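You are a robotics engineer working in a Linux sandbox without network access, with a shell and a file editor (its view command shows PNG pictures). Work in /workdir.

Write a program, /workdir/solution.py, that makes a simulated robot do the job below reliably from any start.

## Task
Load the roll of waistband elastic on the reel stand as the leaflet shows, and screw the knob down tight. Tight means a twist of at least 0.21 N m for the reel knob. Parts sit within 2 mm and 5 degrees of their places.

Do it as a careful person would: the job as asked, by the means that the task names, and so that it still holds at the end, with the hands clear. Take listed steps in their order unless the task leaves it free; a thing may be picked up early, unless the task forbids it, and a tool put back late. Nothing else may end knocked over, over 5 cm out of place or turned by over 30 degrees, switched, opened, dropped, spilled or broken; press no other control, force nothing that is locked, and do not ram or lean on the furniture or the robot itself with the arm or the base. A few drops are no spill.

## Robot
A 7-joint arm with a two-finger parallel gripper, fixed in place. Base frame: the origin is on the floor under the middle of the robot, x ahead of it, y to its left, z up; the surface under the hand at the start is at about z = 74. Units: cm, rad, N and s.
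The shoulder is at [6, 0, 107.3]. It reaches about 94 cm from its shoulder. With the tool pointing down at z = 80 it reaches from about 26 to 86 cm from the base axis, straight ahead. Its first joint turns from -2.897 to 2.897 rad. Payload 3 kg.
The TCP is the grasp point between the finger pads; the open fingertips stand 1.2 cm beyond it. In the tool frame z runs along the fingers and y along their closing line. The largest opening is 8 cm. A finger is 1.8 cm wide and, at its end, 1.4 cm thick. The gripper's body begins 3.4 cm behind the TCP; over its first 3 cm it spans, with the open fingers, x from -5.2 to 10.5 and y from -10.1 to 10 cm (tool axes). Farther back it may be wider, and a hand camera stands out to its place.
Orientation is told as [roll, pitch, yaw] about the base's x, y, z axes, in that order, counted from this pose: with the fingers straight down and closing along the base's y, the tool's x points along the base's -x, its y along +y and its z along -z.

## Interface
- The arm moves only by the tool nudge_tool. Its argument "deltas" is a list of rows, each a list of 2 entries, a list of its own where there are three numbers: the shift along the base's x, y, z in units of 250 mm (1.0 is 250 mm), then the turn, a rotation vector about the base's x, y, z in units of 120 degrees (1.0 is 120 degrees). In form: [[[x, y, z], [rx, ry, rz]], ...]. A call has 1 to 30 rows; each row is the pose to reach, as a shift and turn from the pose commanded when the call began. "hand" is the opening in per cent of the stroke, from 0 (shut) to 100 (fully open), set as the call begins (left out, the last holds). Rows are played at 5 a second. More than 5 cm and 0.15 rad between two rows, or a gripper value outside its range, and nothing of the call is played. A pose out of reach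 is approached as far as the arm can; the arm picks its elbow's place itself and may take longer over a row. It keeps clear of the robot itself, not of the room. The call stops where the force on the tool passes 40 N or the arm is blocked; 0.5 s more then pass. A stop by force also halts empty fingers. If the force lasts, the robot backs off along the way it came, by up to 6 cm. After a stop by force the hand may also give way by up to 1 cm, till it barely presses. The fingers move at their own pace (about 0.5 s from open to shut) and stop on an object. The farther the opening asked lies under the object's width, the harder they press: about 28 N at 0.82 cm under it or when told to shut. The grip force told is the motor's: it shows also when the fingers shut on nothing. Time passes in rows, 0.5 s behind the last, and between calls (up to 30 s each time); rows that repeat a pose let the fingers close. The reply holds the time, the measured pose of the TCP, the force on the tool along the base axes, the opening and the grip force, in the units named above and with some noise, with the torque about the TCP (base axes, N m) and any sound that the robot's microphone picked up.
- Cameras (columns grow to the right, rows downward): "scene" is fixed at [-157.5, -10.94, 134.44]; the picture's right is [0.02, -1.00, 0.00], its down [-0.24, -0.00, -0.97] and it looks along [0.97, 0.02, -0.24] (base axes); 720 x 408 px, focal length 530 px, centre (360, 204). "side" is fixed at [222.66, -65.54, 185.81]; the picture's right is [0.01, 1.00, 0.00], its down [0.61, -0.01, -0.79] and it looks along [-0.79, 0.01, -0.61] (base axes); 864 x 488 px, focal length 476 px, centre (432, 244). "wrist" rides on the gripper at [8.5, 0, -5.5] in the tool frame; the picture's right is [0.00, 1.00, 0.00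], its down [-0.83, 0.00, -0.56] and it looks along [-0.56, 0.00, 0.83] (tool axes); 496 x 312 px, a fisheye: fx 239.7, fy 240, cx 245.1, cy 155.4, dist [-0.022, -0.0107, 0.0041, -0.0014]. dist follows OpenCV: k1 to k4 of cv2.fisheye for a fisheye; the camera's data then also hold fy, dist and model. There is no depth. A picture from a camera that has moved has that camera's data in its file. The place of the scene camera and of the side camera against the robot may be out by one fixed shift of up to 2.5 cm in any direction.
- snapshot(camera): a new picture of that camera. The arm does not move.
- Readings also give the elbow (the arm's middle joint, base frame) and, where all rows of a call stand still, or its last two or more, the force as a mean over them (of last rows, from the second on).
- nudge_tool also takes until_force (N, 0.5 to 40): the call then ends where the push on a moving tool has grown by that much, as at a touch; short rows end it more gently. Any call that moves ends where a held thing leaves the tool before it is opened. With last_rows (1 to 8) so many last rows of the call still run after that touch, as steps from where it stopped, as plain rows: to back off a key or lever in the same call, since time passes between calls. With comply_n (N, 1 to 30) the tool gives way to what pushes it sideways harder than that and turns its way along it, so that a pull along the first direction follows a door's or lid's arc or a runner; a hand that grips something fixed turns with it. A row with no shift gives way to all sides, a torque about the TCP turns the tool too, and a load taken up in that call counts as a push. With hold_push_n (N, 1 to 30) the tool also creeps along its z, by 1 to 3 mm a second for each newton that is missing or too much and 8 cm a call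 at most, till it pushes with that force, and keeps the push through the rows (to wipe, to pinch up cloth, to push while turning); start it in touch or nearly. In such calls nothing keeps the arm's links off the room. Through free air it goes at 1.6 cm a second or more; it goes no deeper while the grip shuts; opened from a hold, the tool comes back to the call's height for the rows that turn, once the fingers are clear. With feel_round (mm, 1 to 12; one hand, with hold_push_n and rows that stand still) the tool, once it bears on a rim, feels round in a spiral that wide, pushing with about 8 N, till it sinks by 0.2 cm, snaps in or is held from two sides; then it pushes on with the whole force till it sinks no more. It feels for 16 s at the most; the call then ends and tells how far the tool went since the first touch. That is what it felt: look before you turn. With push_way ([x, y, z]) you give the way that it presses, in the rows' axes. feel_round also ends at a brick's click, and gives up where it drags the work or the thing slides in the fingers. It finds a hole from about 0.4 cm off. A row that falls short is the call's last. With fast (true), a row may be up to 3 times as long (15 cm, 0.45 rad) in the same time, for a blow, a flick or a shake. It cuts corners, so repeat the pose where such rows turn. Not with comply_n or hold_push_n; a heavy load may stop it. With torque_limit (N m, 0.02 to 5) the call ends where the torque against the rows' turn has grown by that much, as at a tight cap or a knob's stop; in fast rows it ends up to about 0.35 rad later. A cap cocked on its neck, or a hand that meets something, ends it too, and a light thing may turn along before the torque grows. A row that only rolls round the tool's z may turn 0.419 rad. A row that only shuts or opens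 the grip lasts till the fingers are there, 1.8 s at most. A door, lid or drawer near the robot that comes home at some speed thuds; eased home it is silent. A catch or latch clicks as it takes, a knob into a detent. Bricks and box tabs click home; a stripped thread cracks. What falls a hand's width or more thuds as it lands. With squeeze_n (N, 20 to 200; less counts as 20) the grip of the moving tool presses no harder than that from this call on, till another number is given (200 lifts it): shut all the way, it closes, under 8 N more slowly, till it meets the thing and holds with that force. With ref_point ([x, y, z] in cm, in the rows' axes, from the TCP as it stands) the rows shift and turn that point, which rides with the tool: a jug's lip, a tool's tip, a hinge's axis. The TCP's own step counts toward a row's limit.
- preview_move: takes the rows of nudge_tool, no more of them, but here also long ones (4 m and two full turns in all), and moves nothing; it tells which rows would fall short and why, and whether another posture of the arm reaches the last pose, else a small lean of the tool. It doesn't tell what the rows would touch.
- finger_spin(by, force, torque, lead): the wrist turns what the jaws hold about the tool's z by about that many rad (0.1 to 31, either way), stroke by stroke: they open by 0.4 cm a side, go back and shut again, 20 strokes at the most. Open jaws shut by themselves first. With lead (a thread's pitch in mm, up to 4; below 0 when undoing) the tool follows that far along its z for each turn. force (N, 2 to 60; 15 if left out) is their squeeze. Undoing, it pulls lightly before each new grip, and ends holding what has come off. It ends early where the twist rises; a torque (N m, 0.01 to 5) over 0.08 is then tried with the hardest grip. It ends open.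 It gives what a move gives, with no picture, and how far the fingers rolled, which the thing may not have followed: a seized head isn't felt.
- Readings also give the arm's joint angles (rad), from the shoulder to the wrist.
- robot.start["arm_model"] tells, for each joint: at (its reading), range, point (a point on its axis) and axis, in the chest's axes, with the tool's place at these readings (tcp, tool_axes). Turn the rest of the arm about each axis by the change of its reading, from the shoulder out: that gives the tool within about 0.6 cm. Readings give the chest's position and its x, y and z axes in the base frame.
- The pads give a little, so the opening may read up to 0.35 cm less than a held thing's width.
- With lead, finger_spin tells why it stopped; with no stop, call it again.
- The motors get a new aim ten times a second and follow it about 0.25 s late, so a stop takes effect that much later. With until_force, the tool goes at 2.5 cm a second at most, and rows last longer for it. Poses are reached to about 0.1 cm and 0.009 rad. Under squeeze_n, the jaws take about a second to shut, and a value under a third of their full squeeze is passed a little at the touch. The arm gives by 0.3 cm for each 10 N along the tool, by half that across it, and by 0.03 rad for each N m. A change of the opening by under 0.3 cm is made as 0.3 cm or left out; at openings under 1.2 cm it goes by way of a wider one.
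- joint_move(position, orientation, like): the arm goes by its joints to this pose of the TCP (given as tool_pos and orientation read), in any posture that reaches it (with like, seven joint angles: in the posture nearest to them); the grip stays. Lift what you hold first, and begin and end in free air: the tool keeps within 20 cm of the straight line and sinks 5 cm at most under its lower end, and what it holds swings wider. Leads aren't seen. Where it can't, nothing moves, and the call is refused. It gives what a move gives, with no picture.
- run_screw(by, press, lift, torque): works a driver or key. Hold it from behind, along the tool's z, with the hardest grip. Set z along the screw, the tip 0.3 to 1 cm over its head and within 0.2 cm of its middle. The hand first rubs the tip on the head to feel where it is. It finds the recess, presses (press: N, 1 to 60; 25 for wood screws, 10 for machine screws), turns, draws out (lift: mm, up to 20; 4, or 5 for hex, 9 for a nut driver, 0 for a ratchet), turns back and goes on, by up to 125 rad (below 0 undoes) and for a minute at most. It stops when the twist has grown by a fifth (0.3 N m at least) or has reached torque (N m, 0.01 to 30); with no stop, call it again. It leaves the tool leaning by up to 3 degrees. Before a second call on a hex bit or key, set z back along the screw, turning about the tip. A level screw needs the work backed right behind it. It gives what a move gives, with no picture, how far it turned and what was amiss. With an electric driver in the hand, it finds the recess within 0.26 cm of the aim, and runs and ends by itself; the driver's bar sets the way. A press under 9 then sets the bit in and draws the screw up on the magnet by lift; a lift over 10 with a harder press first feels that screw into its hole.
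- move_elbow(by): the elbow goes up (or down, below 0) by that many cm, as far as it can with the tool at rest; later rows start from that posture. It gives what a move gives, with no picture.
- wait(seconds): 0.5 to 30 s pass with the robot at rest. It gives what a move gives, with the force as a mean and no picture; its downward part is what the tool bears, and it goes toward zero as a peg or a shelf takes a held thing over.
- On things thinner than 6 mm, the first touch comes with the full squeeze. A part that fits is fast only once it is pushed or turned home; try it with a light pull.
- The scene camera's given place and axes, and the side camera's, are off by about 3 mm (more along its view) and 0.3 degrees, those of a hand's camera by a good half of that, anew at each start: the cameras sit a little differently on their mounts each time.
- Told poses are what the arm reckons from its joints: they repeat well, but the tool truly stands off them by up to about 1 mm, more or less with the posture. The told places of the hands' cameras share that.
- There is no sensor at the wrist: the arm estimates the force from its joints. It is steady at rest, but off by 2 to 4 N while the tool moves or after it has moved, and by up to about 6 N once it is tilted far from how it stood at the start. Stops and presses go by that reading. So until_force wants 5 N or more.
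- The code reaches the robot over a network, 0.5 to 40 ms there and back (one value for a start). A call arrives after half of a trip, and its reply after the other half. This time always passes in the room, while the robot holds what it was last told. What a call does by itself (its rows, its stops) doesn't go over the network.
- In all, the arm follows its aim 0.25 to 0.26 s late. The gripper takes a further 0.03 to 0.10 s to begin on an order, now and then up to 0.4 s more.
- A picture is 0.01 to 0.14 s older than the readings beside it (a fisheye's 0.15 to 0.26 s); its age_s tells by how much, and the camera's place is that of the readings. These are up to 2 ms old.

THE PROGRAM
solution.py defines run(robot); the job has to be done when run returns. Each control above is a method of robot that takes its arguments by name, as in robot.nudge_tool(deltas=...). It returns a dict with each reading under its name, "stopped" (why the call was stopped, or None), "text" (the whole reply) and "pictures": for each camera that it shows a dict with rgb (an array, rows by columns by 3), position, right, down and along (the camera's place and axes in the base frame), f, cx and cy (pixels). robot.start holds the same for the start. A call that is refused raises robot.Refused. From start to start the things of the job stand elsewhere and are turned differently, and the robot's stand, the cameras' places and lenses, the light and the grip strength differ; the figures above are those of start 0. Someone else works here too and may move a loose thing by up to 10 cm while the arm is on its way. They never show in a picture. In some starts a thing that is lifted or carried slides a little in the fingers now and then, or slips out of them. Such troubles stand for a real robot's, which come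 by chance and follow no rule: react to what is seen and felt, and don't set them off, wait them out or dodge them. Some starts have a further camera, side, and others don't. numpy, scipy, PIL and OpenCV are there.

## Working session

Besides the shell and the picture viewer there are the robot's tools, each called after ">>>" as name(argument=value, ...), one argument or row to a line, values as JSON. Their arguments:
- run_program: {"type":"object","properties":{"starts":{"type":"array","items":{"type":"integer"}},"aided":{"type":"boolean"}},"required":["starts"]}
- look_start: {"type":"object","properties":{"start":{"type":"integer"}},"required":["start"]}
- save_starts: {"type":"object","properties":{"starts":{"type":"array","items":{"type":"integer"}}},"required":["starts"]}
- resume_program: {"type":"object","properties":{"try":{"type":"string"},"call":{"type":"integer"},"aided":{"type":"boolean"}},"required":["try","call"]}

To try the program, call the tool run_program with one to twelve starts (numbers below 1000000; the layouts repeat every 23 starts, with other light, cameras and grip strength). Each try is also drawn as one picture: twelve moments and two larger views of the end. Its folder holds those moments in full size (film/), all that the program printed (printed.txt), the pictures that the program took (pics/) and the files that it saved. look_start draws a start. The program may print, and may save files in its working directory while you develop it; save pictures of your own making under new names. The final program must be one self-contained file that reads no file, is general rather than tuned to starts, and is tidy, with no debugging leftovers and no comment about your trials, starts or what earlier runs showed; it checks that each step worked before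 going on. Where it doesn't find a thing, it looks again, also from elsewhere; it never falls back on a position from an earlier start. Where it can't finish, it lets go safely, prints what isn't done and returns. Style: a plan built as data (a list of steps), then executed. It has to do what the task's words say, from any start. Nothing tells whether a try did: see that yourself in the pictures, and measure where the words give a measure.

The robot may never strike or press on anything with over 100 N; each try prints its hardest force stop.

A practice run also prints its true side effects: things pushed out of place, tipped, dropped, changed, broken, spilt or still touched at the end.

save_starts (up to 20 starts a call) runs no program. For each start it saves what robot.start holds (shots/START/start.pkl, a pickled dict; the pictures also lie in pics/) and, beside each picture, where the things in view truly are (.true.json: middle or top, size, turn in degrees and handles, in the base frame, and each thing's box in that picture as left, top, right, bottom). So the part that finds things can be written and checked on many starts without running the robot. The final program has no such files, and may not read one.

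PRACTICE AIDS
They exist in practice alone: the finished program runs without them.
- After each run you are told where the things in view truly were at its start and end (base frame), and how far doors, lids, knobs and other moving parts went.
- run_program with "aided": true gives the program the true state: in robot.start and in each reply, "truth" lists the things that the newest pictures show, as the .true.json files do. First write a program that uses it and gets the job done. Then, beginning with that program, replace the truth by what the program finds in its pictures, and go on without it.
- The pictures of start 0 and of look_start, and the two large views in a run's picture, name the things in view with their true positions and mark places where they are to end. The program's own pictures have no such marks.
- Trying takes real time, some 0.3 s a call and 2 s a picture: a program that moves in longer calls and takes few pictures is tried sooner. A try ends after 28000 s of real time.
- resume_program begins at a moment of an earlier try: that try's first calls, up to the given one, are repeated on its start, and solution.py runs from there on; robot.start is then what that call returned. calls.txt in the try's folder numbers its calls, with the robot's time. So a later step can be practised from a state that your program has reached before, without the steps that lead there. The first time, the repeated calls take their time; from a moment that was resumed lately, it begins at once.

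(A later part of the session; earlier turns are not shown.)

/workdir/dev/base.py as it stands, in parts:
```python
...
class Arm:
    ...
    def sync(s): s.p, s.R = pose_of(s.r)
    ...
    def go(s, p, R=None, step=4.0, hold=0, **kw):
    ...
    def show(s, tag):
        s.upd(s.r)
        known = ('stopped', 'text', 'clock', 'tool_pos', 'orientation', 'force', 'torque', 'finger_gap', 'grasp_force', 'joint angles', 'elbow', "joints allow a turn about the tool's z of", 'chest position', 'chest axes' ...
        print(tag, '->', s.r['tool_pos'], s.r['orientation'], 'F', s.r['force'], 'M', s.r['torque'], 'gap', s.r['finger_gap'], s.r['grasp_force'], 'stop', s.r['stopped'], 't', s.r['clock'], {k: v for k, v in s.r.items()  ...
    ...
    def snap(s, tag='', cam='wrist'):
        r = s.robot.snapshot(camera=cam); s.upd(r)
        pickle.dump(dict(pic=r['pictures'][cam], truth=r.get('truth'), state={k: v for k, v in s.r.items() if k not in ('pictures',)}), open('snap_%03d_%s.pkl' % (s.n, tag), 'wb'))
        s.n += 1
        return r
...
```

```bash
cd /workdir; d=$(ls -d runs/* | tail -1); ls -l --time-style=full-iso $d/*.pkl runs/006_start20/*.pkl | awk '{print substr($7,1,8),$9}' | sed 's/runs.//' | tr '\n' ' '; cut -c1-400 $d/printed.txt | head -170
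```

```text
15:32:52 006_start20/snap_000_over.pkl 15:33:00 006_start20/snap_001_pre.pkl 15:33:16 006_start20/snap_002_grip.pkl 15:33:29 006_start20/snap_003_held.pkl 15:33:41 006_start20/snap_004_above.pkl 15:33:49 006_start20/snap_005_near.pkl 15:34:14 006_start20/snap_006_down.pkl 15:34:22 006_start20/snap_007_open.pkl 15:34:27 006_start20/snap_008_done.pkl 15:34:37 006_start20/snap_009_pre.pkl 15:34:53 006_start20/snap_010_grip.pkl 15:35:06 006_start20/snap_011_held.pkl 15:35:16 006_start20/snap_012_above.pkl 15:35:31 006_start20/snap_013_near.pkl 15:35:44 006_start20/snap_014_down.pkl 15:35:54 006_start20/snap_015_open.pkl 15:36:01 006_start20/snap_016_done.pkl 15:36:16 006_start20/snap_017_pre.pkl 15:36:29 006_start20/snap_018_grip.pkl 15:36:41 006_start20/snap_019_held.pkl 15:36:51 006_start20/snap_020_above.pkl 15:37:04 006_start20/snap_021_near.pkl 15:37:12 006_start20/snap_022_down.pkl 15:37:18 006_start20/snap_023_open.pkl 15:37:23 006_start20/snap_024_done.pkl 15:37:39 006_start20/snap_025_pre.pkl 15:37:48 006_start20/snap_026_grip.pkl 15:37:55 006_start20/snap_027_held.pkl 15:38:00 006_start20/snap_028_above.pkl 15:38:06 006_start20/snap_029_near.pkl 15:38:14 006_start20/snap_030_down.pkl 15:38:22 006_start20/snap_031_open.pkl 15:38:26 006_start20/snap_032_done.pkl 15:38:33 006_start20/snap_033_pre.pkl 15:38:45 006_start20/snap_034_grip.pkl 15:38:55 006_start20/snap_035_held.pkl 15:39:08 006_start20/snap_036_above.pkl 15:39:16 006_start20/snap_037_near.pkl 15:39:29 006_start20/snap_038_down.pkl 15:45:43 006_start20/snap_039_spun.pkl 15:45:48 006_start20/snap_040_end.pkl 15:55:11 007_start20/snap_000_first.pkl 15:55:36 007_start20/snap_001_feel.pkl 15:55:42 007_start20/snap_002_down.pkl 15:55:58 007_start20/snap_003_open.pkl 15:56:07 007_start20/snap_004_done.pkl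 15:56:20 007_start20/snap_005_pre.pkl 15:56:24 007_start20/snap_006_pre.pkl 15:56:27 007_start20/snap_007_pre.pkl 15:56:31 007_start20/snap_008_pre.pkl 15:56:56 007_start20/snap_009_held.pkl 15:57:09 007_start20/snap_010_above.pkl 15:57:21 007_start20/snap_011_near.pkl 15:57:44 007_start20/snap_012_down.pkl 15:57:55 007_start20/snap_013_open.pkl 15:58:02 007_start20/snap_014_done.pkl 15:58:11 007_start20/snap_015_pre.pkl 15:58:16 007_start20/snap_016_pre.pkl 15:58:21 007_start20/snap_017_pre.pkl 15:58:25 007_start20/snap_018_pre.pkl 15:58:50 007_start20/snap_019_held.pkl 15:59:04 007_start20/snap_020_above.pkl 15:59:13 007_start20/snap_021_near.pkl 15:59:32 007_start20/snap_022_down.pkl 16:07:23 007_start20/snap_023_spun.pkl 16:15:03 007_start20/snap_024_spun.pkl 16:18:43 007_start20/snap_025_spun.pkl 16:18:48 007_start20/snap_026_end.pkl go [ 56.64 -22.49  82.6 ] {'until_force': 8} -> [56.65, -22.47, 82.6] [-0.002, -0.002, -1.991] F [-0.3, 0.2, 0.0] M [0.11, 0.15, 0.12] gap 3.07 28.1 stop None t 62.6 {}
    elastic roll [60.3, -24.1, 81.1] yaw -161.0 tilt 0 [79.8, 82.4]
go [ 56.64 -22.49  82.6 ] {'hold_push_n': 8, 'feel_round': 3} -> [56.53, -22.46, 80.95] [0.032, 0.0, -1.997] F [-1.4, -0.3, 4.7] M [0.11, -0.05, 0.11] gap 3.07 28.3 stop stopped in row 6: it sank and bears again, or is held from two sides; the commanded pose is now the measured one t 66.1 {'the tool went since the first touch': [-0.18, 0.06, -1.48], 'stopped in row 6': 'it sank and bears again, or
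    elastic roll [60.2, -24.1, 79.6] yaw -161.0 tilt 2 [78.1, 81.2]
clock: 66.1
tool_pos: [56.53, -22.46, 80.95]
orientation: [0.032, 0.0, -1.997]
force: [-1.4, -0.3, 4.7]
mean force: [-1.9, 0.99, 5.19]
torque: [0.11, -0.05, 0.11]
finger_gap: 3.07
grasp_force: 28.3
joint angles: [0.157, 0.539, -0.534, 2.196, 0.56, 0.506, 1.19]
elbow: [28.7, -0.7, 130.8]
joints allow a turn about the tool's z of: [1.222, -5.934]
the tool went since the first touch: [-0.18, 0.06, -1.48]
chest position: [0.02, -0.01, 107.3]
chest axes: [[1.0, 0.0, 0.0], [0.0, 1.0, 0.0], [0.0, 0.0, 1.0]]
stopped in row 6: it sank and bears again, or is held from two sides; the commanded pose is now the measured one
go [ 56.53 -22.46  80.9 ] {'until_force': 10} -> [56.54, -22.46, 80.95] [0.032, 0.0, -1.997] F [-1.2, -0.2, 4.9] M [0.1, -0.03, 0.12] gap 3.07 27.8 stop None t 66.8 {}
    elastic roll [60.2, -24.1, 79.6] yaw -161.0 tilt 2 [78.1, 81.2]
    reel stand [60.3, -24.1, 78.4] yaw -83.0 tilt 0 [74.0, 82.8]
go [ 56.53 -22.46  80.9 ] {'hand': 43.75} -> [56.54, -22.46, 80.96] [0.035, 0.0, -1.997] F [-2.0, 1.2, 4.1] M [-0.13, 0.06, 0.03] gap 3.46 0.0 stop None t 68.5 {}
    elastic roll [60.4, -24.2, 78.6] yaw -160.0 tilt 0 [77.3, 79.8]
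    reel stand [60.4, -24.1, 78.4] yaw -83.0 tilt 0 [74.0, 82.8]
go [ 56.64 -22.49  88.  ] {} -> [56.69, -22.5, 87.96] [0.032, 0.0, -1.997] F [-1.3, -0.7, -1.6] M [0.08, -0.07, 0.0] gap 3.46 0.0 stop None t 70.5 {}
go [70.5 -4.5 88. ] {'hand': 75.0} -> [70.49, -4.52, 87.98] [0.002, -0.002, -0.072] F [-0.5, -0.9, 1.3] M [0.21, 0.06, 0.07] gap 5.95 0.1 stop None t 74.8 {}
    upper flange [70.5, -4.5, 75.8] yaw -90.0 tilt 0 [74.8, 76.9]
go [70.5 -4.5 81. ] {'hand': 75.0} -> [70.51, -4.46, 81.0] [0.002, -0.002, -0.072] F [-0.7, -1.7, 1.2] M [0.34, 0.04, -0.02] gap 5.95 0.0 stop None t 76.2 {}
    upper flange [64.9, -6.0, 75.8] yaw -91.0 tilt 0 [74.8, 76.9]
go [64.9 -6.  81. ] {'hand': 75.0} -> [64.96, -5.99, 81.04] [0.002, -0.003, -0.101] F [-0.1, 0.4, 0.1] M [0.09, 0.14, 0.09] gap 5.95 0.1 stop None t 77.5 {}
    upper flange [64.9, -6.0, 75.8] yaw -91.0 tilt 0 [74.8, 76.9]
go [64.9 -6.  80. ] {'hand': 75.0} -> [64.91, -6.05, 79.97] [0.002, -0.003, -0.101] F [-0.2, 0.7, 2.2] M [0.08, 0.18, 0.0] gap 5.95 0.1 stop None t 78.6 {}
    upper flange [64.9, -6.0, 75.8] yaw -91.0 tilt 0 [74.8, 76.9]
go [64.9 -6.  76.9] {'until_force': 8} -> [64.93, -6.02, 76.9] [0.002, -0.003, -0.103] F [-0.2, 0.4, 2.7] M [-0.1, 0.09, 0.06] gap 5.95 0.0 stop None t 80.4 {}
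go [64.9 -6.  76.9] {'hand': 0.0} -> [64.93, -5.99, 76.9] [0.002, -0.003, -0.101] F [-0.2, 0.6, 3.0] M [-0.18, 0.14, 0.04] gap 2.69 28.1 stop None t 82.3 {}
    upper flange [64.9, -6.0, 75.8] yaw -91.0 tilt 0 [74.8, 76.9]
go [64.9 -6.  88. ] {} -> [64.95, -6.03, 87.98] [0.0, 0.0, -0.101] F [-1.7, 0.6, -0.1] M [0.0, -0.04, -0.02] gap 2.69 28.1 stop None t 83.9 {}
    upper flange [64.9, -6.0, 86.9] yaw -91.0 tilt 0 [85.8, 88.0]
go [ 60.4 -24.1  88. ] {} -> [60.43, -24.1, 87.95] [-0.003, -0.005, -0.413] F [-0.3, 2.0, 1.7] M [-0.01, 0.13, -0.01] gap 2.69 27.8 stop None t 85.8 {}
    upper flange [60.3, -24.1, 86.9] yaw -109.0 tilt 0 [85.8, 88.0]
    reel stand [60.4, -24.1, 78.4] yaw -83.0 tilt 0 [74.0, 82.8]
go [ 60.4 -24.1  85.4] {'until_force': 8} -> [60.4, -24.1, 85.35] [-0.003, -0.005, -0.413] F [-0.6, -0.9, 1.7] M [0.18, 0.04, 0.08] gap 2.69 27.9 stop None t 87.8 {}
    upper flange [60.3, -24.1, 84.3] yaw -109.0 tilt 0 [83.2, 85.4]
    reel stand [60.4, -24.1, 78.4] yaw -83.0 tilt 0 [74.0, 82.8]
go [ 60.4 -24.1  81.8] {'until_force': 8} -> [60.44, -24.12, 81.91] [0.0, -0.005, -0.414] F [-1.3, 0.6, 4.8] M [0.22, -0.03, 0.11] gap 2.69 27.8 stop None t 90.9 {}
    upper flange [60.4, -24.1, 80.9] yaw -109.0 tilt 0 [79.8, 81.9]
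    reel stand [60.4, -24.1, 78.4] yaw -83.0 tilt 0 [74.0, 82.8]
go [ 60.4 -24.1  81.8] {'hand': 62.5} -> [60.41, -24.12, 81.77] [0.0, -0.005, -0.414] F [-1.0, 0.0, 0.8] M [0.18, -0.04, 0.11] gap 4.99 0.0 stop None t 92.8 {}
    upper flange [60.4, -24.1, 80.8] yaw -109.0 tilt 0 [79.8, 81.9]
    reel stand [60.4, -24.1, 78.4] yaw -83.0 tilt 0 [74.0, 82.8]
go [ 60.4 -24.1  88. ] {} -> [60.4, -24.1, 87.99] [0.0, -0.005, -0.414] F [-1.3, 0.7, -0.3] M [0.1, 0.06, -0.1] gap 4.99 0.1 stop None t 94.8 {}
    upper flange [60.4, -24.1, 80.8] yaw -109.0 tilt 0 [79.8, 81.9]
    reel stand [60.4, -24.1, 78.4] yaw -83.0 tilt 0 [74.0, 82.8]
go [ 53.5 -49.   88. ] {'hand': 75.0} -> [53.48, -48.99, 87.97] [0.0, -0.002, -0.803] F [-1.7, 1.0, 1.2] M [0.11, 0.08, 0.03] gap 5.98 0.2 stop None t 97.1 {}
    reel knob [53.5, -49.0, 75.8] yaw -90.0 tilt 0 [74.8, 76.9]
go [ 53.5 -49.   81. ] {'hand': 75.0} -> [53.52, -48.95, 80.97] [0.0, -0.002, -0.801] F [1.0, 1.4, 1.2] M [-0.2, 0.08, 0.05] gap 5.98 0.1 stop None t 98.4 {}
    reel knob [53.5, -49.0, 75.8] yaw -90.0 tilt 0 [74.8, 76.9]
go [ 53.5 -49.   81. ] {'hand': 75.0} -> [53.51, -48.96, 80.96] [0.0, -0.002, -0.801] F [1.0, 1.4, 1.0] M [-0.21, 0.07, 0.04] gap 5.98 0.0 stop None t 99.6 {}
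    reel knob [53.5, -49.0, 75.8] yaw -90.0 tilt 0 [74.8, 76.9]
go [ 53.5 -49.   80. ] {'hand': 75.0} -> [53.49, -48.99, 79.96] [0.0, -0.002, -0.801] F [-0.3, 0.9, 3.2] M [0.03, 0.07, 0.13] gap 5.98 0.0 stop None t 100.7 {}
    reel knob [53.5, -49.0, 75.8] yaw -90.0 tilt 0 [74.8, 76.9]
go [ 53.5 -49.   76.8] {'until_force': 8} -> [53.54, -49.06, 76.81] [0.0, -0.002, -0.801] F [-0.3, 0.8, 2.4] M [0.03, 0.16, -0.04] gap 5.98 0.0 stop None t 102.5 {}
go [ 53.5 -49.   76.8] {'hand': 0.0} -> [53.55, -49.04, 76.8] [0.0, -0.002, -0.801] F [-0.5, 0.8, 2.1] M [0.02, 0.16, -0.04] gap 3.04 27.9 stop None t 104.5 {}
    reel knob [53.5, -49.0, 75.9] yaw -90.0 tilt 0 [74.8, 76.9]
go [ 53.5 -49.   88. ] {} -> [53.54, -48.96, 87.94] [0.0, -0.002, -0.801] F [-0.8, -1.5, 1.7] M [0.15, 0.01, 0.08] gap 3.04 27.9 stop None t 106.0 {}
    reel knob [53.5, -48.9, 87.0] yaw -90.0 tilt 0 [86.0, 88.1]
go [ 60.4 -24.1  88. ] {} -> [60.45, -24.12, 87.95] [0.004, 0.005, -0.421] F [-1.4, 0.2, 1.7] M [0.07, -0.08, 0.04] gap 3.04 28.1 stop None t 108.3 {}
go [ 60.4 -24.1  85.3] {} -> [60.42, -24.1, 85.27] [0.004, 0.005, -0.421] F [-1.0, -0.4, 1.9] M [0.1, 0.13, 0.07] gap 3.04 28.0 stop None t 109.8 {}
    reel knob [60.4, -24.1, 84.3] yaw -68.0 tilt 0 [83.3, 85.4]
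    reel stand [60.4, -24.1, 78.4] yaw -83.0 tilt 0 [74.0, 82.8]
go [ 60.4 -24.1  83.7] {'until_force': 6} -> [60.48, -24.1, 84.64] [0.002, 0.003, -0.421] F [-0.8, 1.7, 1.6] M [-0.15, 0.07, 0.03] gap 3.04 28.1 stop stopped in row 6: the force on the tool changed by as much as was asked; the commanded pose now lies on the row's line, as far along as the tool got t 111.6 {'stopped in row 6': "the force on the tool changed by as much as was asked; the commanded po
    reel knob [60.4, -24.1, 83.7] yaw -68.0 tilt 0 [82.6, 84.7]
    reel stand [60.4, -24.1, 78.4] yaw -83.0 tilt 0 [74.0, 82.8]
spin -> [60.44, -24.05, 84.26] [0.0, 0.005, -2.696] F [0.2, 0.4, -0.2] M [0.07, 0.16, -0.05] gap 4.77 0.0 stop None t 173.9 {'fingers rolled': 17.977, 'strokes': 7}
    reel knob [60.4, -24.1, 83.3] yaw -19.0 tilt 0 [82.3, 84.4]
    reel stand [60.4, -24.1, 78.4] yaw -83.0 tilt 0 [74.0, 82.8]
    upper flange [60.4, -24.1, 80.8] yaw -109.0 tilt 0 [79.8, 81.9]
clock: 173.9
tool_pos: [60.44, -24.05, 84.26]
orientation: [0.0, 0.005, -2.696]
force: [0.2, 0.4, -0.2]
mean force: [0.27, 0.49, -0.13]
torque: [0.07, 0.16, -0.05]
finger_gap: 4.77
grasp_force: 0.0
joint angles: [0.171, 0.574, -0.595, 2.03, 0.51, 0.682, 1.943]
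elbow: [29.3, -0.71, 130.1]
chest position: [0.02, -0.01, 107.3]
chest axes: [[1.0, 0.0, 0.0], [0.0, 1.0, 0.0], [0.0, 0.0, 1.0]]
fingers rolled: 17.977
strokes: 7
spin -> [60.35, -24.12, 84.0] [0.007, -0.01, -2.703] F [-1.5, 0.5, 1.0] M [0.16, -0.04, 0.16] gap 4.77 0.0 stop None t 235.0 {'fingers rolled': 15.708, 'strokes': 6}
    reel knob [60.4, -24.1, 83.0] yaw 160.0 tilt 0 [82.0, 84.1]
    reel stand [60.4, -24.1, 78.4] yaw -83.0 tilt 0 [74.0, 82.8]
    upper flange [60.4, -24.1, 80.8] yaw -109.0 tilt 0 [79.8, 81.9]
clock: 235.0
tool_pos: [60.35, -24.12, 84.0]
orientation: [0.007, -0.01, -2.703]
force: [-1.5, 0.5, 1.0]
mean force: [-1.69, 0.6, 1.05]
torque: [0.16, -0.04, 0.16]
finger_gap: 4.77
grasp_force: 0.0
joint angles: [0.161, 0.574, -0.581, 2.032, 0.478, 0.674, 1.972]
elbow: [29.41, -0.8, 130.11]
chest position: [0.02, -0.01, 107.3]
chest axes: [[1.0, 0.0, 0.0], [0.0, 1.0, 0.0], [0.0, 0.0, 1.0]]
fingers rolled: 15.708
strokes: 6
spin -> [60.4, -24.05, 83.88] [-0.002, 0.003, 0.328] F [-1.0, 0.8, 1.2] M [-0.09, 0.04, -0.11] gap 4.77 0.0 stop the twist at the wrist rose to the torque asked for t 269.0 {'fingers rolled': 4.084, 'strokes': 4}
    reel knob [60.4, -24.1, 82.9] yaw -86.0 tilt 0 [81.9, 84.0]
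    reel stand [60.4, -24.1, 78.4] yaw -83.0 tilt 0 [74.0, 82.8]
    upper flange [60.4, -24.1, 80.8] yaw -109.0 tilt 0 [79.8, 81.9]
clock: 269.0
tool_pos: [60.4, -24.05, 83.88]
orientation: [-0.002, 0.003, 0.328]
force: [-1.0, 0.8, 1.2]
mean force: [-0.95, 0.61, 1.4]
torque: [-0.09, 0.04, -0.11]
finger_gap: 4.77
grasp_force: 0.0
joint angles: [-0.405, 0.485, -0.012, 2.049, 0.003, 0.609, -0.745]
elbow: [26.2, -8.82, 131.4]
chest position: [0.02, -0.01, 107.3]
chest axes: [[1.0, 0.0, 0.0], [0.0, 1.0, 0.0], [0.0, 0.0, 1.0]]
fingers rolled: 4.084
strokes: 4
stopped: the twist at the wrist rose to the torque asked for
go [ 60.4 -24.1  90. ] {} -> [60.36, -24.14, 90.02] [-0.002, 0.003, 0.328] F [0.3, 0.8, -0.5] M [0.05, 0.18, -0.08] gap 4.77 0.1 stop None t 270.4 {}
    reel knob [60.4, -24.1, 82.9] yaw -86.0 tilt 0 [81.9, 84.0]
    reel stand [60.4, -24.1, 78.4] yaw -83.0 tilt 0 [74.0, 82.8]
    upper flange [60.4, -24.1, 80.8] yaw -109.0 tilt 0 [79.8, 81.9]
```

```bash
cd /workdir; grep -n -B4 -m1 finger_spin runs/007_start20/calls.txt; head -3 runs/007_start20/calls.txt; cat dev/base.py > solution.py; cat >> solution.py <<'EOF'
def run(robot):
    a = Arm(robot); T = a.T; a.snap('first')
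    def yaws(): return [(n[5:8], T[n]['yaw'], T[n]['centre'], T[n]['foot_top_z'][1]) for n in ('reel knob', 'reel stand', 'upper flange')]
    def roll(by, step=0.4, hold=0, **kw):
        n = int(np.ceil(abs(by) / step))
        rows = [[[0, 0, 0], [0, 0, -by * k / n / np.radians(120)]] for k in range(1, n + 1)]
        a.r = robot.nudge_tool(deltas=rows + [rows[-1]] * hold, **kw)
        a.R = Rot.from_rotvec([0, 0, -by]).as_matrix() @ a.R
        if a.r['stopped']: a.sync()
        a.show('roll %.2f %s' % (by, kw)); print('      q', a.r['joint angles'], a.r.get("joints allow a turn about the tool's z of"), yaws())
    def grip(cm, dz=0):
        a.go(a.p + [0, 0, dz], hand=cm / 8 * 100)
    roll(1.85 - a.r['joint angles'][6], hold_push_n=4)
    z = a.p[2]
    for k in range(12):
        grip(4.4)
        roll(-3.2 - a.r['joint angles'][6])
        a.go([*a.p[:2], T['reel knob']['foot_top_z'][1] - 0.1], hand=0, hold=3)
        roll(1.85 - a.r['joint angles'][6], torque_limit=0.15)
        if a.r['stopped']: break
    a.snap('seat')
    grip(4.4); roll(-2.5 - a.r['joint angles'][6])
    a.go([*a.p[:2], T['reel knob']['foot_top_z'][1] - 0.1], hand=0, hold=3)
    for k in range(30):
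        roll(0.04 if k < 20 else 0.1)
        if abs(a.r['torque'][2]) > 1.3: break
    a.snap('end')
    grip(6); a.go(a.p + [0, 0, 6]); a.snap('end'); print(yaws())
EOF
```

```text
99-99 109.8 s nudge_tool
100-100 109.9 s snapshot
101-101 111.6 s nudge_tool
102-102 111.6 s snapshot
103:103 173.9 s finger_spin
1 1.3 s nudge_tool
2 1.4 s snapshot
3 3.5 s nudge_tool
```

>>> resume_program(
  try="007_start20",
  call=101,
  aided=true,
)

```text
start 20: the program ran to its end; ended at 149 s after 44 calls; force stops 0; side effects: none; picture: runs/008_start20/film.png
truly, at the start (base frame, cm): reel stand middle [60.3, -24.1, 78.4], turned -83.0 degrees; lower flange middle [50.5, 3.7, 76.1], turned -19.0 degrees; reel core middle [53.5, -41.0, 76.0], turned -90.0 degrees; elastic roll middle [69.5, -51.2, 76.0], turned -175.0 degrees; upper flange middle [70.5, -4.5, 75.8], turned -90.0 degrees; reel knob middle [53.5, -49.0, 75.8], turned -90.0 degrees; flange board middle [62.5, -4.5, 74.4], turned -90.0 degrees
truly, at the end (base frame, cm): reel stand middle [60.4, -24.1, 78.4], turned -83.0 degrees; lower flange middle [60.4, -24.1, 78.3], turned -46.0 degrees; elastic roll middle [60.4, -24.2, 78.5], turned -160.0 degrees; upper flange middle [60.4, -24.1, 80.8], turned -108.0 degrees; reel knob middle [60.4, -24.1, 83.6], turned 19.0 degrees; flange board middle [62.5, -4.5, 74.4], turned -90.0 degrees; elastic board middle [61.0, -44.5, 74.4], turned -90.0 degrees; leaflet middle [89.5, -24.5, 87.3], turned -90.0 degrees
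1.9)]
roll 0.10 {} -> [60.39, -24.1, 84.49] [0.004, 0.0, 0.806] F [0.2, 0.3, -4.5] M [0.03, 0.23, 0.02] gap 3.14 27.6 stop None t 142.8 {}
      q [-0.351, 0.473, -0.066, 2.049, 0.054, 0.625, -1.262] [3.84, -2.967] [('kno', 47.0, [60.4, -24.1, 83.6], 84.7), ('sta', -83.0, [60.4, -24.1, 78.4], 82.8), (' fl', -108.0, [60.4, -24.1, 80.8], 81.9)]
roll 0.10 {} -> [60.38, -24.1, 84.49] [0.003, 0.0, 0.705] F [-0.8, 1.4, -3.5] M [-0.03, 0.01, -0.04] gap 3.14 28.0 stop None t 143.5 {}
      q [-0.333, 0.473, -0.084, 2.049, 0.07, 0.625, -1.169] [3.84, -3.142] [('kno', 41.0, [60.4, -24.1, 83.6], 84.7), ('sta', -83.0, [60.4, -24.1, 78.4], 82.8), (' fl', -108.0, [60.4, -24.1, 80.8], 81.9)]
roll 0.10 {} -> [60.38, -24.1, 84.49] [0.003, 0.0, 0.605] F [-2.6, 1.6, -2.5] M [-0.11, -0.1, -0.02] gap 3.14 27.3 stop None t 144.2 {}
      q [-0.316, 0.475, -0.101, 2.049, 0.084, 0.625, -1.079] [3.665, -3.316] [('kno', 36.0, [60.4, -24.1, 83.6], 84.7), ('sta', -83.0, [60.4, -24.1, 78.4], 82.8), (' fl', -108.0, [60.4, -24.1, 80.8], 81.9)]
roll 0.10 {} -> [60.38, -24.09, 84.48] [0.004, 0.0, 0.503] F [-1.0, 0.1, -0.9] M [0.11, -0.05, 0.05] gap 3.14 28.1 stop None t 144.9 {}
      q [-0.298, 0.475, -0.119, 2.049, 0.098, 0.625, -0.986] [3.665, -3.316] [('kno', 30.0, [60.4, -24.1, 83.6], 84.7), ('sta', -83.0, [60.4, -24.1, 78.4], 82.8), (' fl', -108.0, [60.4, -24.1, 80.8], 81.9)]
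roll 0.10 {} -> [60.38, -24.09, 84.48] [0.003, 0.0, 0.4] F [-1.0, 0.2, -2.5] M [-0.06, -0.04, -0.09] gap 3.14 28.1 stop None t 145.7 {}
      q [-0.279, 0.476, -0.138, 2.049, 0.112, 0.625, -0.894] [3.491, -3.491] [('kno', 24.0, [60.4, -24.1, 83.6], 84.7), ('sta', -83.0, [60.4, -24.1, 78.4], 82.8), (' fl', -108.0, [60.4, -24.1, 80.8], 81.9)]
roll 0.10 {} -> [60.38, -24.09, 84.48] [0.004, 0.0, 0.307] F [-1.3, 0.8, -3.1] M [-0.01, -0.03, 0.1] gap 3.14 27.6 stop None t 146.4 {}
      q [-0.264, 0.476, -0.154, 2.049, 0.126, 0.627, -0.808] [3.491, -3.491] [('kno', 19.0, [60.4, -24.1, 83.6], 84.7), ('sta', -83.0, [60.4, -24.1, 78.4], 82.8), (' fl', -108.0, [60.4, -24.1, 80.8], 81.9)]
go [ 60.41 -24.1   84.6 ] {'hand': 75.0} -> [60.4, -24.1, 84.62] [0.004, 0.0, 0.307] F [-0.1, 0.9, 0.8] M [-0.05, 0.25, 0.11] gap 6.02 0.1 stop None t 148.1 {}
go [ 60.41 -24.1   90.6 ] {} -> [60.38, -24.07, 90.58] [0.004, 0.0, 0.307] F [-2.0, 0.8, 0.4] M [-0.11, -0.03, -0.06] gap 6.02 0.1 stop None t 149.0 {}
[('kno', 19.0, [60.4, -24.1, 83.6], 84.6), ('sta', -83.0, [60.4, -24.1, 78.4], 82.8), (' fl', -108.0, [60.4, -24.1, 80.8], 81.9)]
```

```bash
cd /workdir; d=$(ls -d runs/* | tail -1); ls -l --time-style=full-iso $d/*.pkl | awk '{print substr($7,1,8),$9}' | sed 's/runs.//' | tr '\n' ' '; echo; cut -c1-290 $d/printed.txt | head -170
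```

```text
16:28:09 008_start20/snap_000_first.pkl 16:29:17 008_start20/snap_001_seat.pkl 16:33:25 008_start20/snap_002_end.pkl 16:33:33 008_start20/snap_003_end.pkl 
roll 2.03 {'hold_push_n': 4} -> [60.37, -24.12, 84.6] [0.0, 0.002, -2.452] F [-5.0, -0.3, 5.3] M [0.17, 0.2, 0.18] gap 3.04 28.1 stop None t 113.6 {}
      q [0.257, 0.602, -0.688, 2.023, 0.583, 0.716, 1.653] [0.698, -6.283] [('kno', 175.0, [60.4, -24.1, 83.7], 84.7), ('sta', -83.0, [60.4, -24.1, 78.4], 82.8), (' fl', -109.0, [60.4, -24.1, 80.8], 81.9)]
go [ 60.47 -24.09  84.64] {'hand': 55.00000000000001} -> [60.37, -24.12, 84.6] [0.002, 0.002, -2.454] F [-0.3, -0.7, 2.5] M [0.17, 0.14, 0.11] gap 4.35 0.1 stop None t 114.9 {}
roll -4.86 {} -> [60.43, -24.09, 84.5] [0.005, 0.002, 2.417] F [0.5, -0.1, 1.2] M [0.07, 0.09, 0.01] gap 4.35 0.0 stop None t 118.0 {}
      q [-0.613, 0.482, 0.197, 2.049, -0.166, 0.625, -2.721] [5.585, -1.396] [('kno', 175.0, [60.4, -24.1, 83.7], 84.7), ('sta', -83.0, [60.4, -24.1, 78.4], 82.8), (' fl', -109.0, [60.4, -24.1, 80.8], 81.9)]
go [ 60.47 -24.09  84.6 ] {'hand': 0} -> [60.43, -24.09, 84.51] [0.002, -0.002, 2.41] F [-0.9, 0.5, -0.7] M [0.05, -0.02, -0.03] gap 3.1 28.0 stop None t 119.5 {}
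roll 4.57 {'torque_limit': 0.15} -> [60.41, -24.1, 84.49] [0.002, -0.002, 1.48] F [-1.4, -0.2, 0.4] M [0.17, -0.07, 0.0] gap 3.1 28.0 stop stopped in row 3: the torque grew by the amount asked; the commanded pose is now the measured one t 121.0 {'stopped in row 3': 'the torque grew by the 
      q [-0.457, 0.473, 0.04, 2.049, -0.028, 0.623, -1.878] [4.538, -2.269] [('kno', 122.0, [60.4, -24.1, 83.6], 84.7), ('sta', -83.0, [60.4, -24.1, 78.4], 82.8), (' fl', -109.0, [60.4, -24.1, 80.8], 81.9)]
go [ 60.41 -24.1   84.49] {'hand': 55.00000000000001} -> [60.41, -24.11, 84.49] [0.002, -0.002, 1.48] F [-0.2, -0.2, -0.5] M [0.14, 0.06, -0.02] gap 4.38 0.1 stop None t 121.9 {}
roll -0.62 {} -> [60.41, -24.12, 84.52] [0.004, 0.0, 2.107] F [-1.9, 0.2, 0.1] M [0.13, -0.08, 0.1] gap 4.38 0.0 stop None t 122.8 {}
      q [-0.572, 0.478, 0.155, 2.047, -0.127, 0.627, -2.436] [5.236, -1.745] [('kno', 122.0, [60.4, -24.1, 83.6], 84.7), ('sta', -83.0, [60.4, -24.1, 78.4], 82.8), (' fl', -109.0, [60.4, -24.1, 80.8], 81.9)]
go [ 60.41 -24.1   84.6 ] {'hand': 0} -> [60.43, -24.11, 84.52] [0.005, 0.0, 2.107] F [-1.0, 1.7, -0.8] M [-0.06, -0.11, 0.12] gap 3.14 28.3 stop None t 124.9 {}
roll 0.04 {} -> [60.43, -24.11, 84.52] [0.005, 0.0, 2.067] F [-0.4, -0.2, -2.5] M [0.1, 0.1, 0.16] gap 3.14 28.4 stop None t 125.6 {}
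      q [-0.564, 0.478, 0.148, 2.047, -0.122, 0.628, -2.4] [5.236, -1.745] [('kno', 119.0, [60.4, -24.1, 83.6], 84.7), ('sta', -83.0, [60.4, -24.1, 78.4], 82.8), (' fl', -108.0, [60.4, -24.1, 80.8], 81.9)]
roll 0.04 {} -> [60.43, -24.11, 84.52] [0.005, 0.0, 2.026] F [-1.1, 1.2, -1.0] M [-0.06, -0.02, 0.09] gap 3.14 27.7 stop None t 126.3 {}
      q [-0.557, 0.476, 0.141, 2.047, -0.115, 0.627, -2.363] [5.061, -1.745] [('kno', 117.0, [60.4, -24.1, 83.6], 84.7), ('sta', -83.0, [60.4, -24.1, 78.4], 82.8), (' fl', -108.0, [60.4, -24.1, 80.8], 81.9)]
roll 0.04 {} -> [60.43, -24.11, 84.52] [0.004, 0.0, 1.984] F [-1.9, 0.8, -2.0] M [0.01, -0.04, 0.14] gap 3.14 27.9 stop None t 127.1 {}
      q [-0.55, 0.476, 0.134, 2.047, -0.11, 0.627, -2.327] [5.061, -1.92] [('kno', 115.0, [60.4, -24.1, 83.6], 84.7), ('sta', -83.0, [60.4, -24.1, 78.4], 82.8), (' fl', -108.0, [60.4, -24.1, 80.8], 81.9)]
roll 0.04 {} -> [60.43, -24.11, 84.52] [0.005, 0.0, 1.946] F [-0.3, 0.2, -1.6] M [0.04, 0.14, 0.1] gap 3.14 27.9 stop None t 127.8 {}
      q [-0.545, 0.476, 0.127, 2.047, -0.105, 0.627, -2.292] [5.061, -1.92] [('kno', 113.0, [60.4, -24.1, 83.6], 84.7), ('sta', -83.0, [60.4, -24.1, 78.4], 82.8), (' fl', -108.0, [60.4, -24.1, 80.8], 81.9)]
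roll 0.04 {} -> [60.43, -24.11, 84.51] [0.005, 0.0, 1.901] F [0.2, 0.1, -3.7] M [0.02, 0.19, 0.11] gap 3.14 28.2 stop None t 128.5 {}
      q [-0.536, 0.476, 0.12, 2.047, -0.098, 0.627, -2.25] [5.061, -1.92] [('kno', 110.0, [60.4, -24.1, 83.6], 84.7), ('sta', -83.0, [60.4, -24.1, 78.4], 82.8), (' fl', -108.0, [60.4, -24.1, 80.8], 81.9)]
roll 0.04 {} -> [60.42, -24.11, 84.51] [0.005, 0.0, 1.86] F [-0.9, -0.8, -1.8] M [0.12, 0.17, 0.0] gap 3.14 28.0 stop None t 129.2 {}
      q [-0.529, 0.475, 0.113, 2.047, -0.093, 0.627, -2.215] [4.887, -1.92] [('kno', 108.0, [60.4, -24.1, 83.6], 84.7), ('sta', -83.0, [60.4, -24.1, 78.4], 82.8), (' fl', -108.0, [60.4, -24.1, 80.8], 81.9)]
roll 0.04 {} -> [60.42, -24.11, 84.51] [0.003, 0.0, 1.82] F [-1.3, 1.6, -3.0] M [-0.1, -0.02, 0.02] gap 3.14 28.1 stop None t 129.9 {}
      q [-0.522, 0.475, 0.106, 2.047, -0.087, 0.627, -2.178] [4.887, -2.094] [('kno', 105.0, [60.4, -24.1, 83.6], 84.7), ('sta', -83.0, [60.4, -24.1, 78.4], 82.8), (' fl', -108.0, [60.4, -24.1, 80.8], 81.9)]
roll 0.04 {} -> [60.42, -24.11, 84.51] [0.004, 0.0, 1.786] F [-1.6, 1.9, -4.3] M [-0.07, 0.0, 0.02] gap 3.14 27.5 stop None t 130.6 {}
      q [-0.517, 0.475, 0.099, 2.047, -0.082, 0.627, -2.147] [4.887, -2.094] [('kno', 103.0, [60.4, -24.1, 83.6], 84.7), ('sta', -83.0, [60.4, -24.1, 78.4], 82.8), (' fl', -108.0, [60.4, -24.1, 80.8], 81.9)]
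roll 0.04 {} -> [60.42, -24.11, 84.51] [0.005, 0.0, 1.745] F [-0.8, -0.7, -2.4] M [0.09, 0.15, 0.06] gap 3.14 28.2 stop None t 131.3 {}
      q [-0.51, 0.475, 0.093, 2.047, -0.077, 0.627, -2.11] [4.887, -2.094] [('kno', 101.0, [60.4, -24.1, 83.6], 84.7), ('sta', -83.0, [60.4, -24.1, 78.4], 82.8), (' fl', -108.0, [60.4, -24.1, 80.8], 81.9)]
roll 0.04 {} -> [60.42, -24.11, 84.51] [0.005, 0.0, 1.707] F [-0.1, -0.7, -3.0] M [0.07, 0.23, 0.06] gap 3.14 27.8 stop None t 132.1 {}
      q [-0.503, 0.475, 0.087, 2.047, -0.072, 0.627, -2.075] [4.887, -2.094] [('kno', 99.0, [60.4, -24.1, 83.6], 84.7), ('sta', -83.0, [60.4, -24.1, 78.4], 82.8), (' fl', -108.0, [60.4, -24.1, 80.8], 81.9)]
roll 0.04 {} -> [60.42, -24.11, 84.51] [0.003, 0.0, 1.66] F [-0.2, 0.5, -3.0] M [0.01, 0.14, 0.13] gap 3.14 27.9 stop None t 132.8 {}
      q [-0.496, 0.475, 0.079, 2.047, -0.065, 0.627, -2.032] [4.712, -2.094] [('kno', 96.0, [60.4, -24.1, 83.6], 84.7), ('sta', -83.0, [60.4, -24.1, 78.4], 82.8), (' fl', -108.0, [60.4, -24.1, 80.8], 81.9)]
roll 0.04 {} -> [60.42, -24.11, 84.51] [0.003, 0.0, 1.622] F [-0.5, 1.2, -1.4] M [0.03, 0.1, 0.1] gap 3.14 27.5 stop None t 133.5 {}
      q [-0.489, 0.473, 0.072, 2.047, -0.059, 0.627, -1.998] [4.712, -2.269] [('kno', 94.0, [60.4, -24.1, 83.6], 84.7), ('sta', -83.0, [60.4, -24.1, 78.4], 82.8), (' fl', -108.0, [60.4, -24.1, 80.8], 81.9)]
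roll 0.04 {} -> [60.41, -24.11, 84.51] [0.004, 0.0, 1.581] F [-1.2, 0.5, -2.5] M [0.1, 0.11, 0.1] gap 3.14 27.5 stop None t 134.2 {}
      q [-0.482, 0.473, 0.065, 2.047, -0.054, 0.627, -1.962] [4.712, -2.269] [('kno', 92.0, [60.4, -24.1, 83.6], 84.7), ('sta', -83.0, [60.4, -24.1, 78.4], 82.8), (' fl', -108.0, [60.4, -24.1, 80.8], 81.9)]
roll 0.04 {} -> [60.41, -24.11, 84.51] [0.003, 0.0, 1.541] F [-1.3, -0.7, -1.1] M [0.14, 0.06, 0.09] gap 3.14 28.2 stop None t 134.9 {}
      q [-0.475, 0.473, 0.058, 2.047, -0.047, 0.627, -1.925] [4.712, -2.269] [('kno', 89.0, [60.4, -24.1, 83.6], 84.7), ('sta', -83.0, [60.4, -24.1, 78.4], 82.8), (' fl', -108.0, [60.4, -24.1, 80.8], 81.9)]
roll 0.04 {} -> [60.41, -24.11, 84.51] [0.004, 0.0, 1.508] F [0.0, 0.6, -2.3] M [0.01, 0.13, 0.07] gap 3.14 27.3 stop None t 135.6 {}
      q [-0.469, 0.473, 0.052, 2.047, -0.044, 0.625, -1.895] [4.538, -2.269] [('kno', 87.0, [60.4, -24.1, 83.6], 84.7), ('sta', -83.0, [60.4, -24.1, 78.4], 82.8), (' fl', -108.0, [60.4, -24.1, 80.8], 81.9)]
roll 0.04 {} -> [60.41, -24.11, 84.5] [0.003, 0.0, 1.468] F [-0.3, 0.0, -1.1] M [0.09, 0.09, 0.04] gap 3.14 27.6 stop None t 136.4 {}
      q [-0.463, 0.473, 0.045, 2.047, -0.037, 0.625, -1.859] [4.538, -2.443] [('kno', 85.0, [60.4, -24.1, 83.6], 84.7), ('sta', -83.0, [60.4, -24.1, 78.4], 82.8), (' fl', -108.0, [60.4, -24.1, 80.8], 81.9)]
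roll 0.04 {} -> [60.41, -24.11, 84.5] [0.004, 0.0, 1.426] F [-0.7, 0.7, -3.2] M [0.08, 0.02, 0.01] gap 3.14 28.4 stop None t 137.1 {}
      q [-0.456, 0.473, 0.038, 2.047, -0.031, 0.625, -1.82] [4.538, -2.443] [('kno', 83.0, [60.4, -24.1, 83.6], 84.7), ('sta', -83.0, [60.4, -24.1, 78.4], 82.8), (' fl', -108.0, [60.4, -24.1, 80.8], 81.9)]
roll 0.04 {} -> [60.41, -24.11, 84.5] [0.004, 0.0, 1.387] F [0.3, 0.7, -1.7] M [-0.09, 0.21, 0.03] gap 3.14 28.0 stop None t 137.8 {}
      q [-0.449, 0.473, 0.031, 2.047, -0.026, 0.625, -1.787] [4.538, -2.443] [('kno', 81.0, [60.4, -24.1, 83.6], 84.7), ('sta', -83.0, [60.4, -24.1, 78.4], 82.8), (' fl', -108.0, [60.4, -24.1, 80.8], 81.9)]
roll 0.04 {} -> [60.4, -24.11, 84.5] [0.003, 0.0, 1.341] F [-0.9, -0.8, -2.7] M [-0.02, 0.04, 0.04] gap 3.14 28.2 stop None t 138.5 {}
      q [-0.442, 0.473, 0.024, 2.049, -0.019, 0.625, -1.745] [4.363, -2.443] [('kno', 78.0, [60.4, -24.1, 83.6], 84.7), ('sta', -83.0, [60.4, -24.1, 78.4], 82.8), (' fl', -108.0, [60.4, -24.1, 80.8], 81.9)]
roll 0.04 {} -> [60.4, -24.11, 84.5] [0.004, 0.0, 1.302] F [0.2, 0.9, -3.7] M [-0.08, 0.22, 0.07] gap 3.14 27.7 stop None t 139.2 {}
      q [-0.435, 0.473, 0.017, 2.049, -0.014, 0.625, -1.71] [4.363, -2.618] [('kno', 76.0, [60.4, -24.1, 83.6], 84.7), ('sta', -83.0, [60.4, -24.1, 78.4], 82.8), (' fl', -108.0, [60.4, -24.1, 80.8], 81.9)]
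roll 0.10 {} -> [60.4, -24.11, 84.5] [0.004, 0.0, 1.201] F [-0.4, 1.0, -2.9] M [0.02, 0.17, 0.05] gap 3.14 27.9 stop None t 139.9 {}
      q [-0.417, 0.473, 0.0, 2.049, 0.0, 0.625, -1.618] [4.363, -2.618] [('kno', 70.0, [60.4, -24.1, 83.6], 84.7), ('sta', -83.0, [60.4, -24.1, 78.4], 82.8), (' fl', -108.0, [60.4, -24.1, 80.8], 81.9)]
roll 0.10 {} -> [60.4, -24.11, 84.5] [0.004, 0.0, 1.105] F [-1.3, 1.7, -1.9] M [-0.07, 0.07, 0.08] gap 3.14 28.0 stop None t 140.7 {}
      q [-0.401, 0.473, -0.016, 2.049, 0.014, 0.625, -1.532] [4.189, -2.793] [('kno', 64.0, [60.4, -24.1, 83.6], 84.7), ('sta', -83.0, [60.4, -24.1, 78.4], 82.8), (' fl', -108.0, [60.4, -24.1, 80.8], 81.9)]
roll 0.10 {} -> [60.39, -24.11, 84.5] [0.003, 0.0, 1.002] F [-0.9, 0.3, -2.1] M [0.16, 0.07, 0.08] gap 3.14 27.2 stop None t 141.4 {}
      q [-0.384, 0.473, -0.033, 2.049, 0.028, 0.625, -1.438] [4.189, -2.793] [('kno', 58.0, [60.4, -24.1, 83.6], 84.7), ('sta', -83.0, [60.4, -24.1, 78.4], 82.8), (' fl', -108.0, [60.4, -24.1, 80.8], 81.9)]
roll 0.10 {} -> [60.39, -24.1, 84.49] [0.003, 0.0, 0.901] F [-0.4, 0.2, -2.3] M [0.04, 0.09, 0.06] gap 3.14 27.7 stop None t 142.1 {}
      q [-0.367, 0.473, -0.051, 2.049, 0.042, 0.625, -1.347] [4.014, -2.967] [('kno', 53.0, [60.4, -24.1, 83.6], 84.7), ('sta', -83.0, [60.4, -24.1, 78.4], 82.8), (' fl', -108.0, [60.4, -24.1, 80.8], 81.9)]
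roll 0.10 {} -> [60.39, -24.1, 84.49] [0.004, 0.0, 0.806] F [0.2, 0.3, -4.5] M [0.03, 0.23, 0.02] gap 3.14 27.6 stop None t 142.8 {}
      q [-0.351, 0.473, -0.066, 2.049, 0.054, 0.625, -1.262] [3.84, -2.967] [('kno', 47.0, [60.4, -24.1, 83.6], 84.7), ('sta', -83.0, [60.4, -24.1, 78.4], 82.8), (' fl', -108.0, [60.4, -24.1, 80.8], 81.9)]
roll 0.10 {} -> [60.38, -24.1, 84.49] [0.003, 0.0, 0.705] F [-0.8, 1.4, -3.5] M [-0.03, 0.01, -0.04] gap 3.14 28.0 stop None t 143.5 {}
      q [-0.333, 0.473, -0.084, 2.049, 0.07, 0.625, -1.169] [3.84, -3.142] [('kno', 41.0, [60.4, -24.1, 83.6], 84.7), ('sta', -83.0, [60.4, -24.1, 78.4], 82.8), (' fl', -108.0, [60.4, -24.1, 80.8], 81.9)]
roll 0.10 {} -> [60.38, -24.1, 84.49] [0.003, 0.0, 0.605] F [-2.6, 1.6, -2.5] M [-0.11, -0.1, -0.02] gap 3.14 27.3 stop None t 144.2 {}
      q [-0.316, 0.475, -0.101, 2.049, 0.084, 0.625, -1.079] [3.665, -3.316] [('kno', 36.0, [60.4, -24.1, 83.6], 84.7), ('sta', -83.0, [60.4, -24.1, 78.4], 82.8), (' fl', -108.0, [60.4, -24.1, 80.8], 81.9)]
roll 0.10 {} -> [60.38, -24.09, 84.48] [0.004, 0.0, 0.503] F [-1.0, 0.1, -0.9] M [0.11, -0.05, 0.05] gap 3.14 28.1 stop None t 144.9 {}
      q [-0.298, 0.475, -0.119, 2.049, 0.098, 0.625, -0.986] [3.665, -3.316] [('kno', 30.0, [60.4, -24.1, 83.6], 84.7), ('sta', -83.0, [60.4, -24.1, 78.4], 82.8), (' fl', -108.0, [60.4, -24.1, 80.8], 81.9)]
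roll 0.10 {} -> [60.38, -24.09, 84.48] [0.003, 0.0, 0.4] F [-1.0, 0.2, -2.5] M [-0.06, -0.04, -0.09] gap 3.14 28.1 stop None t 145.7 {}
      q [-0.279, 0.476, -0.138, 2.049, 0.112, 0.625, -0.894] [3.491, -3.491] [('kno', 24.0, [60.4, -24.1, 83.6], 84.7), ('sta', -83.0, [60.4, -24.1, 78.4], 82.8), (' fl', -108.0, [60.4, -24.1, 80.8], 81.9)]
roll 0.10 {} -> [60.38, -24.09, 84.48] [0.004, 0.0, 0.307] F [-1.3, 0.8, -3.1] M [-0.01, -0.03, 0.1] gap 3.14 27.6 stop None t 146.4 {}
      q [-0.264, 0.476, -0.154, 2.049, 0.126, 0.627, -0.808] [3.491, -3.491] [('kno', 19.0, [60.4, -24.1, 83.6], 84.7), ('sta', -83.0, [60.4, -24.1, 78.4], 82.8), (' fl', -108.0, [60.4, -24.1, 80.8], 81.9)]
go [ 60.41 -24.1   84.6 ] {'hand': 75.0} -> [60.4, -24.1, 84.62] [0.004, 0.0, 0.307] F [-0.1, 0.9, 0.8] M [-0.05, 0.25, 0.11] gap 6.02 0.1 stop None t 148.1 {}
go [ 60.41 -24.1   90.6 ] {} -> [60.38, -24.07, 90.58] [0.004, 0.0, 0.307] F [-2.0, 0.8, 0.4] M [-0.11, -0.03, -0.06] gap 6.02 0.1 stop None t 149.0 {}
[('kno', 19.0, [60.4, -24.1, 83.6], 84.6), ('sta', -83.0, [60.4, -24.1, 78.4], 82.8), (' fl', -108.0, [60.4, -24.1, 80.8], 81.9)]
```

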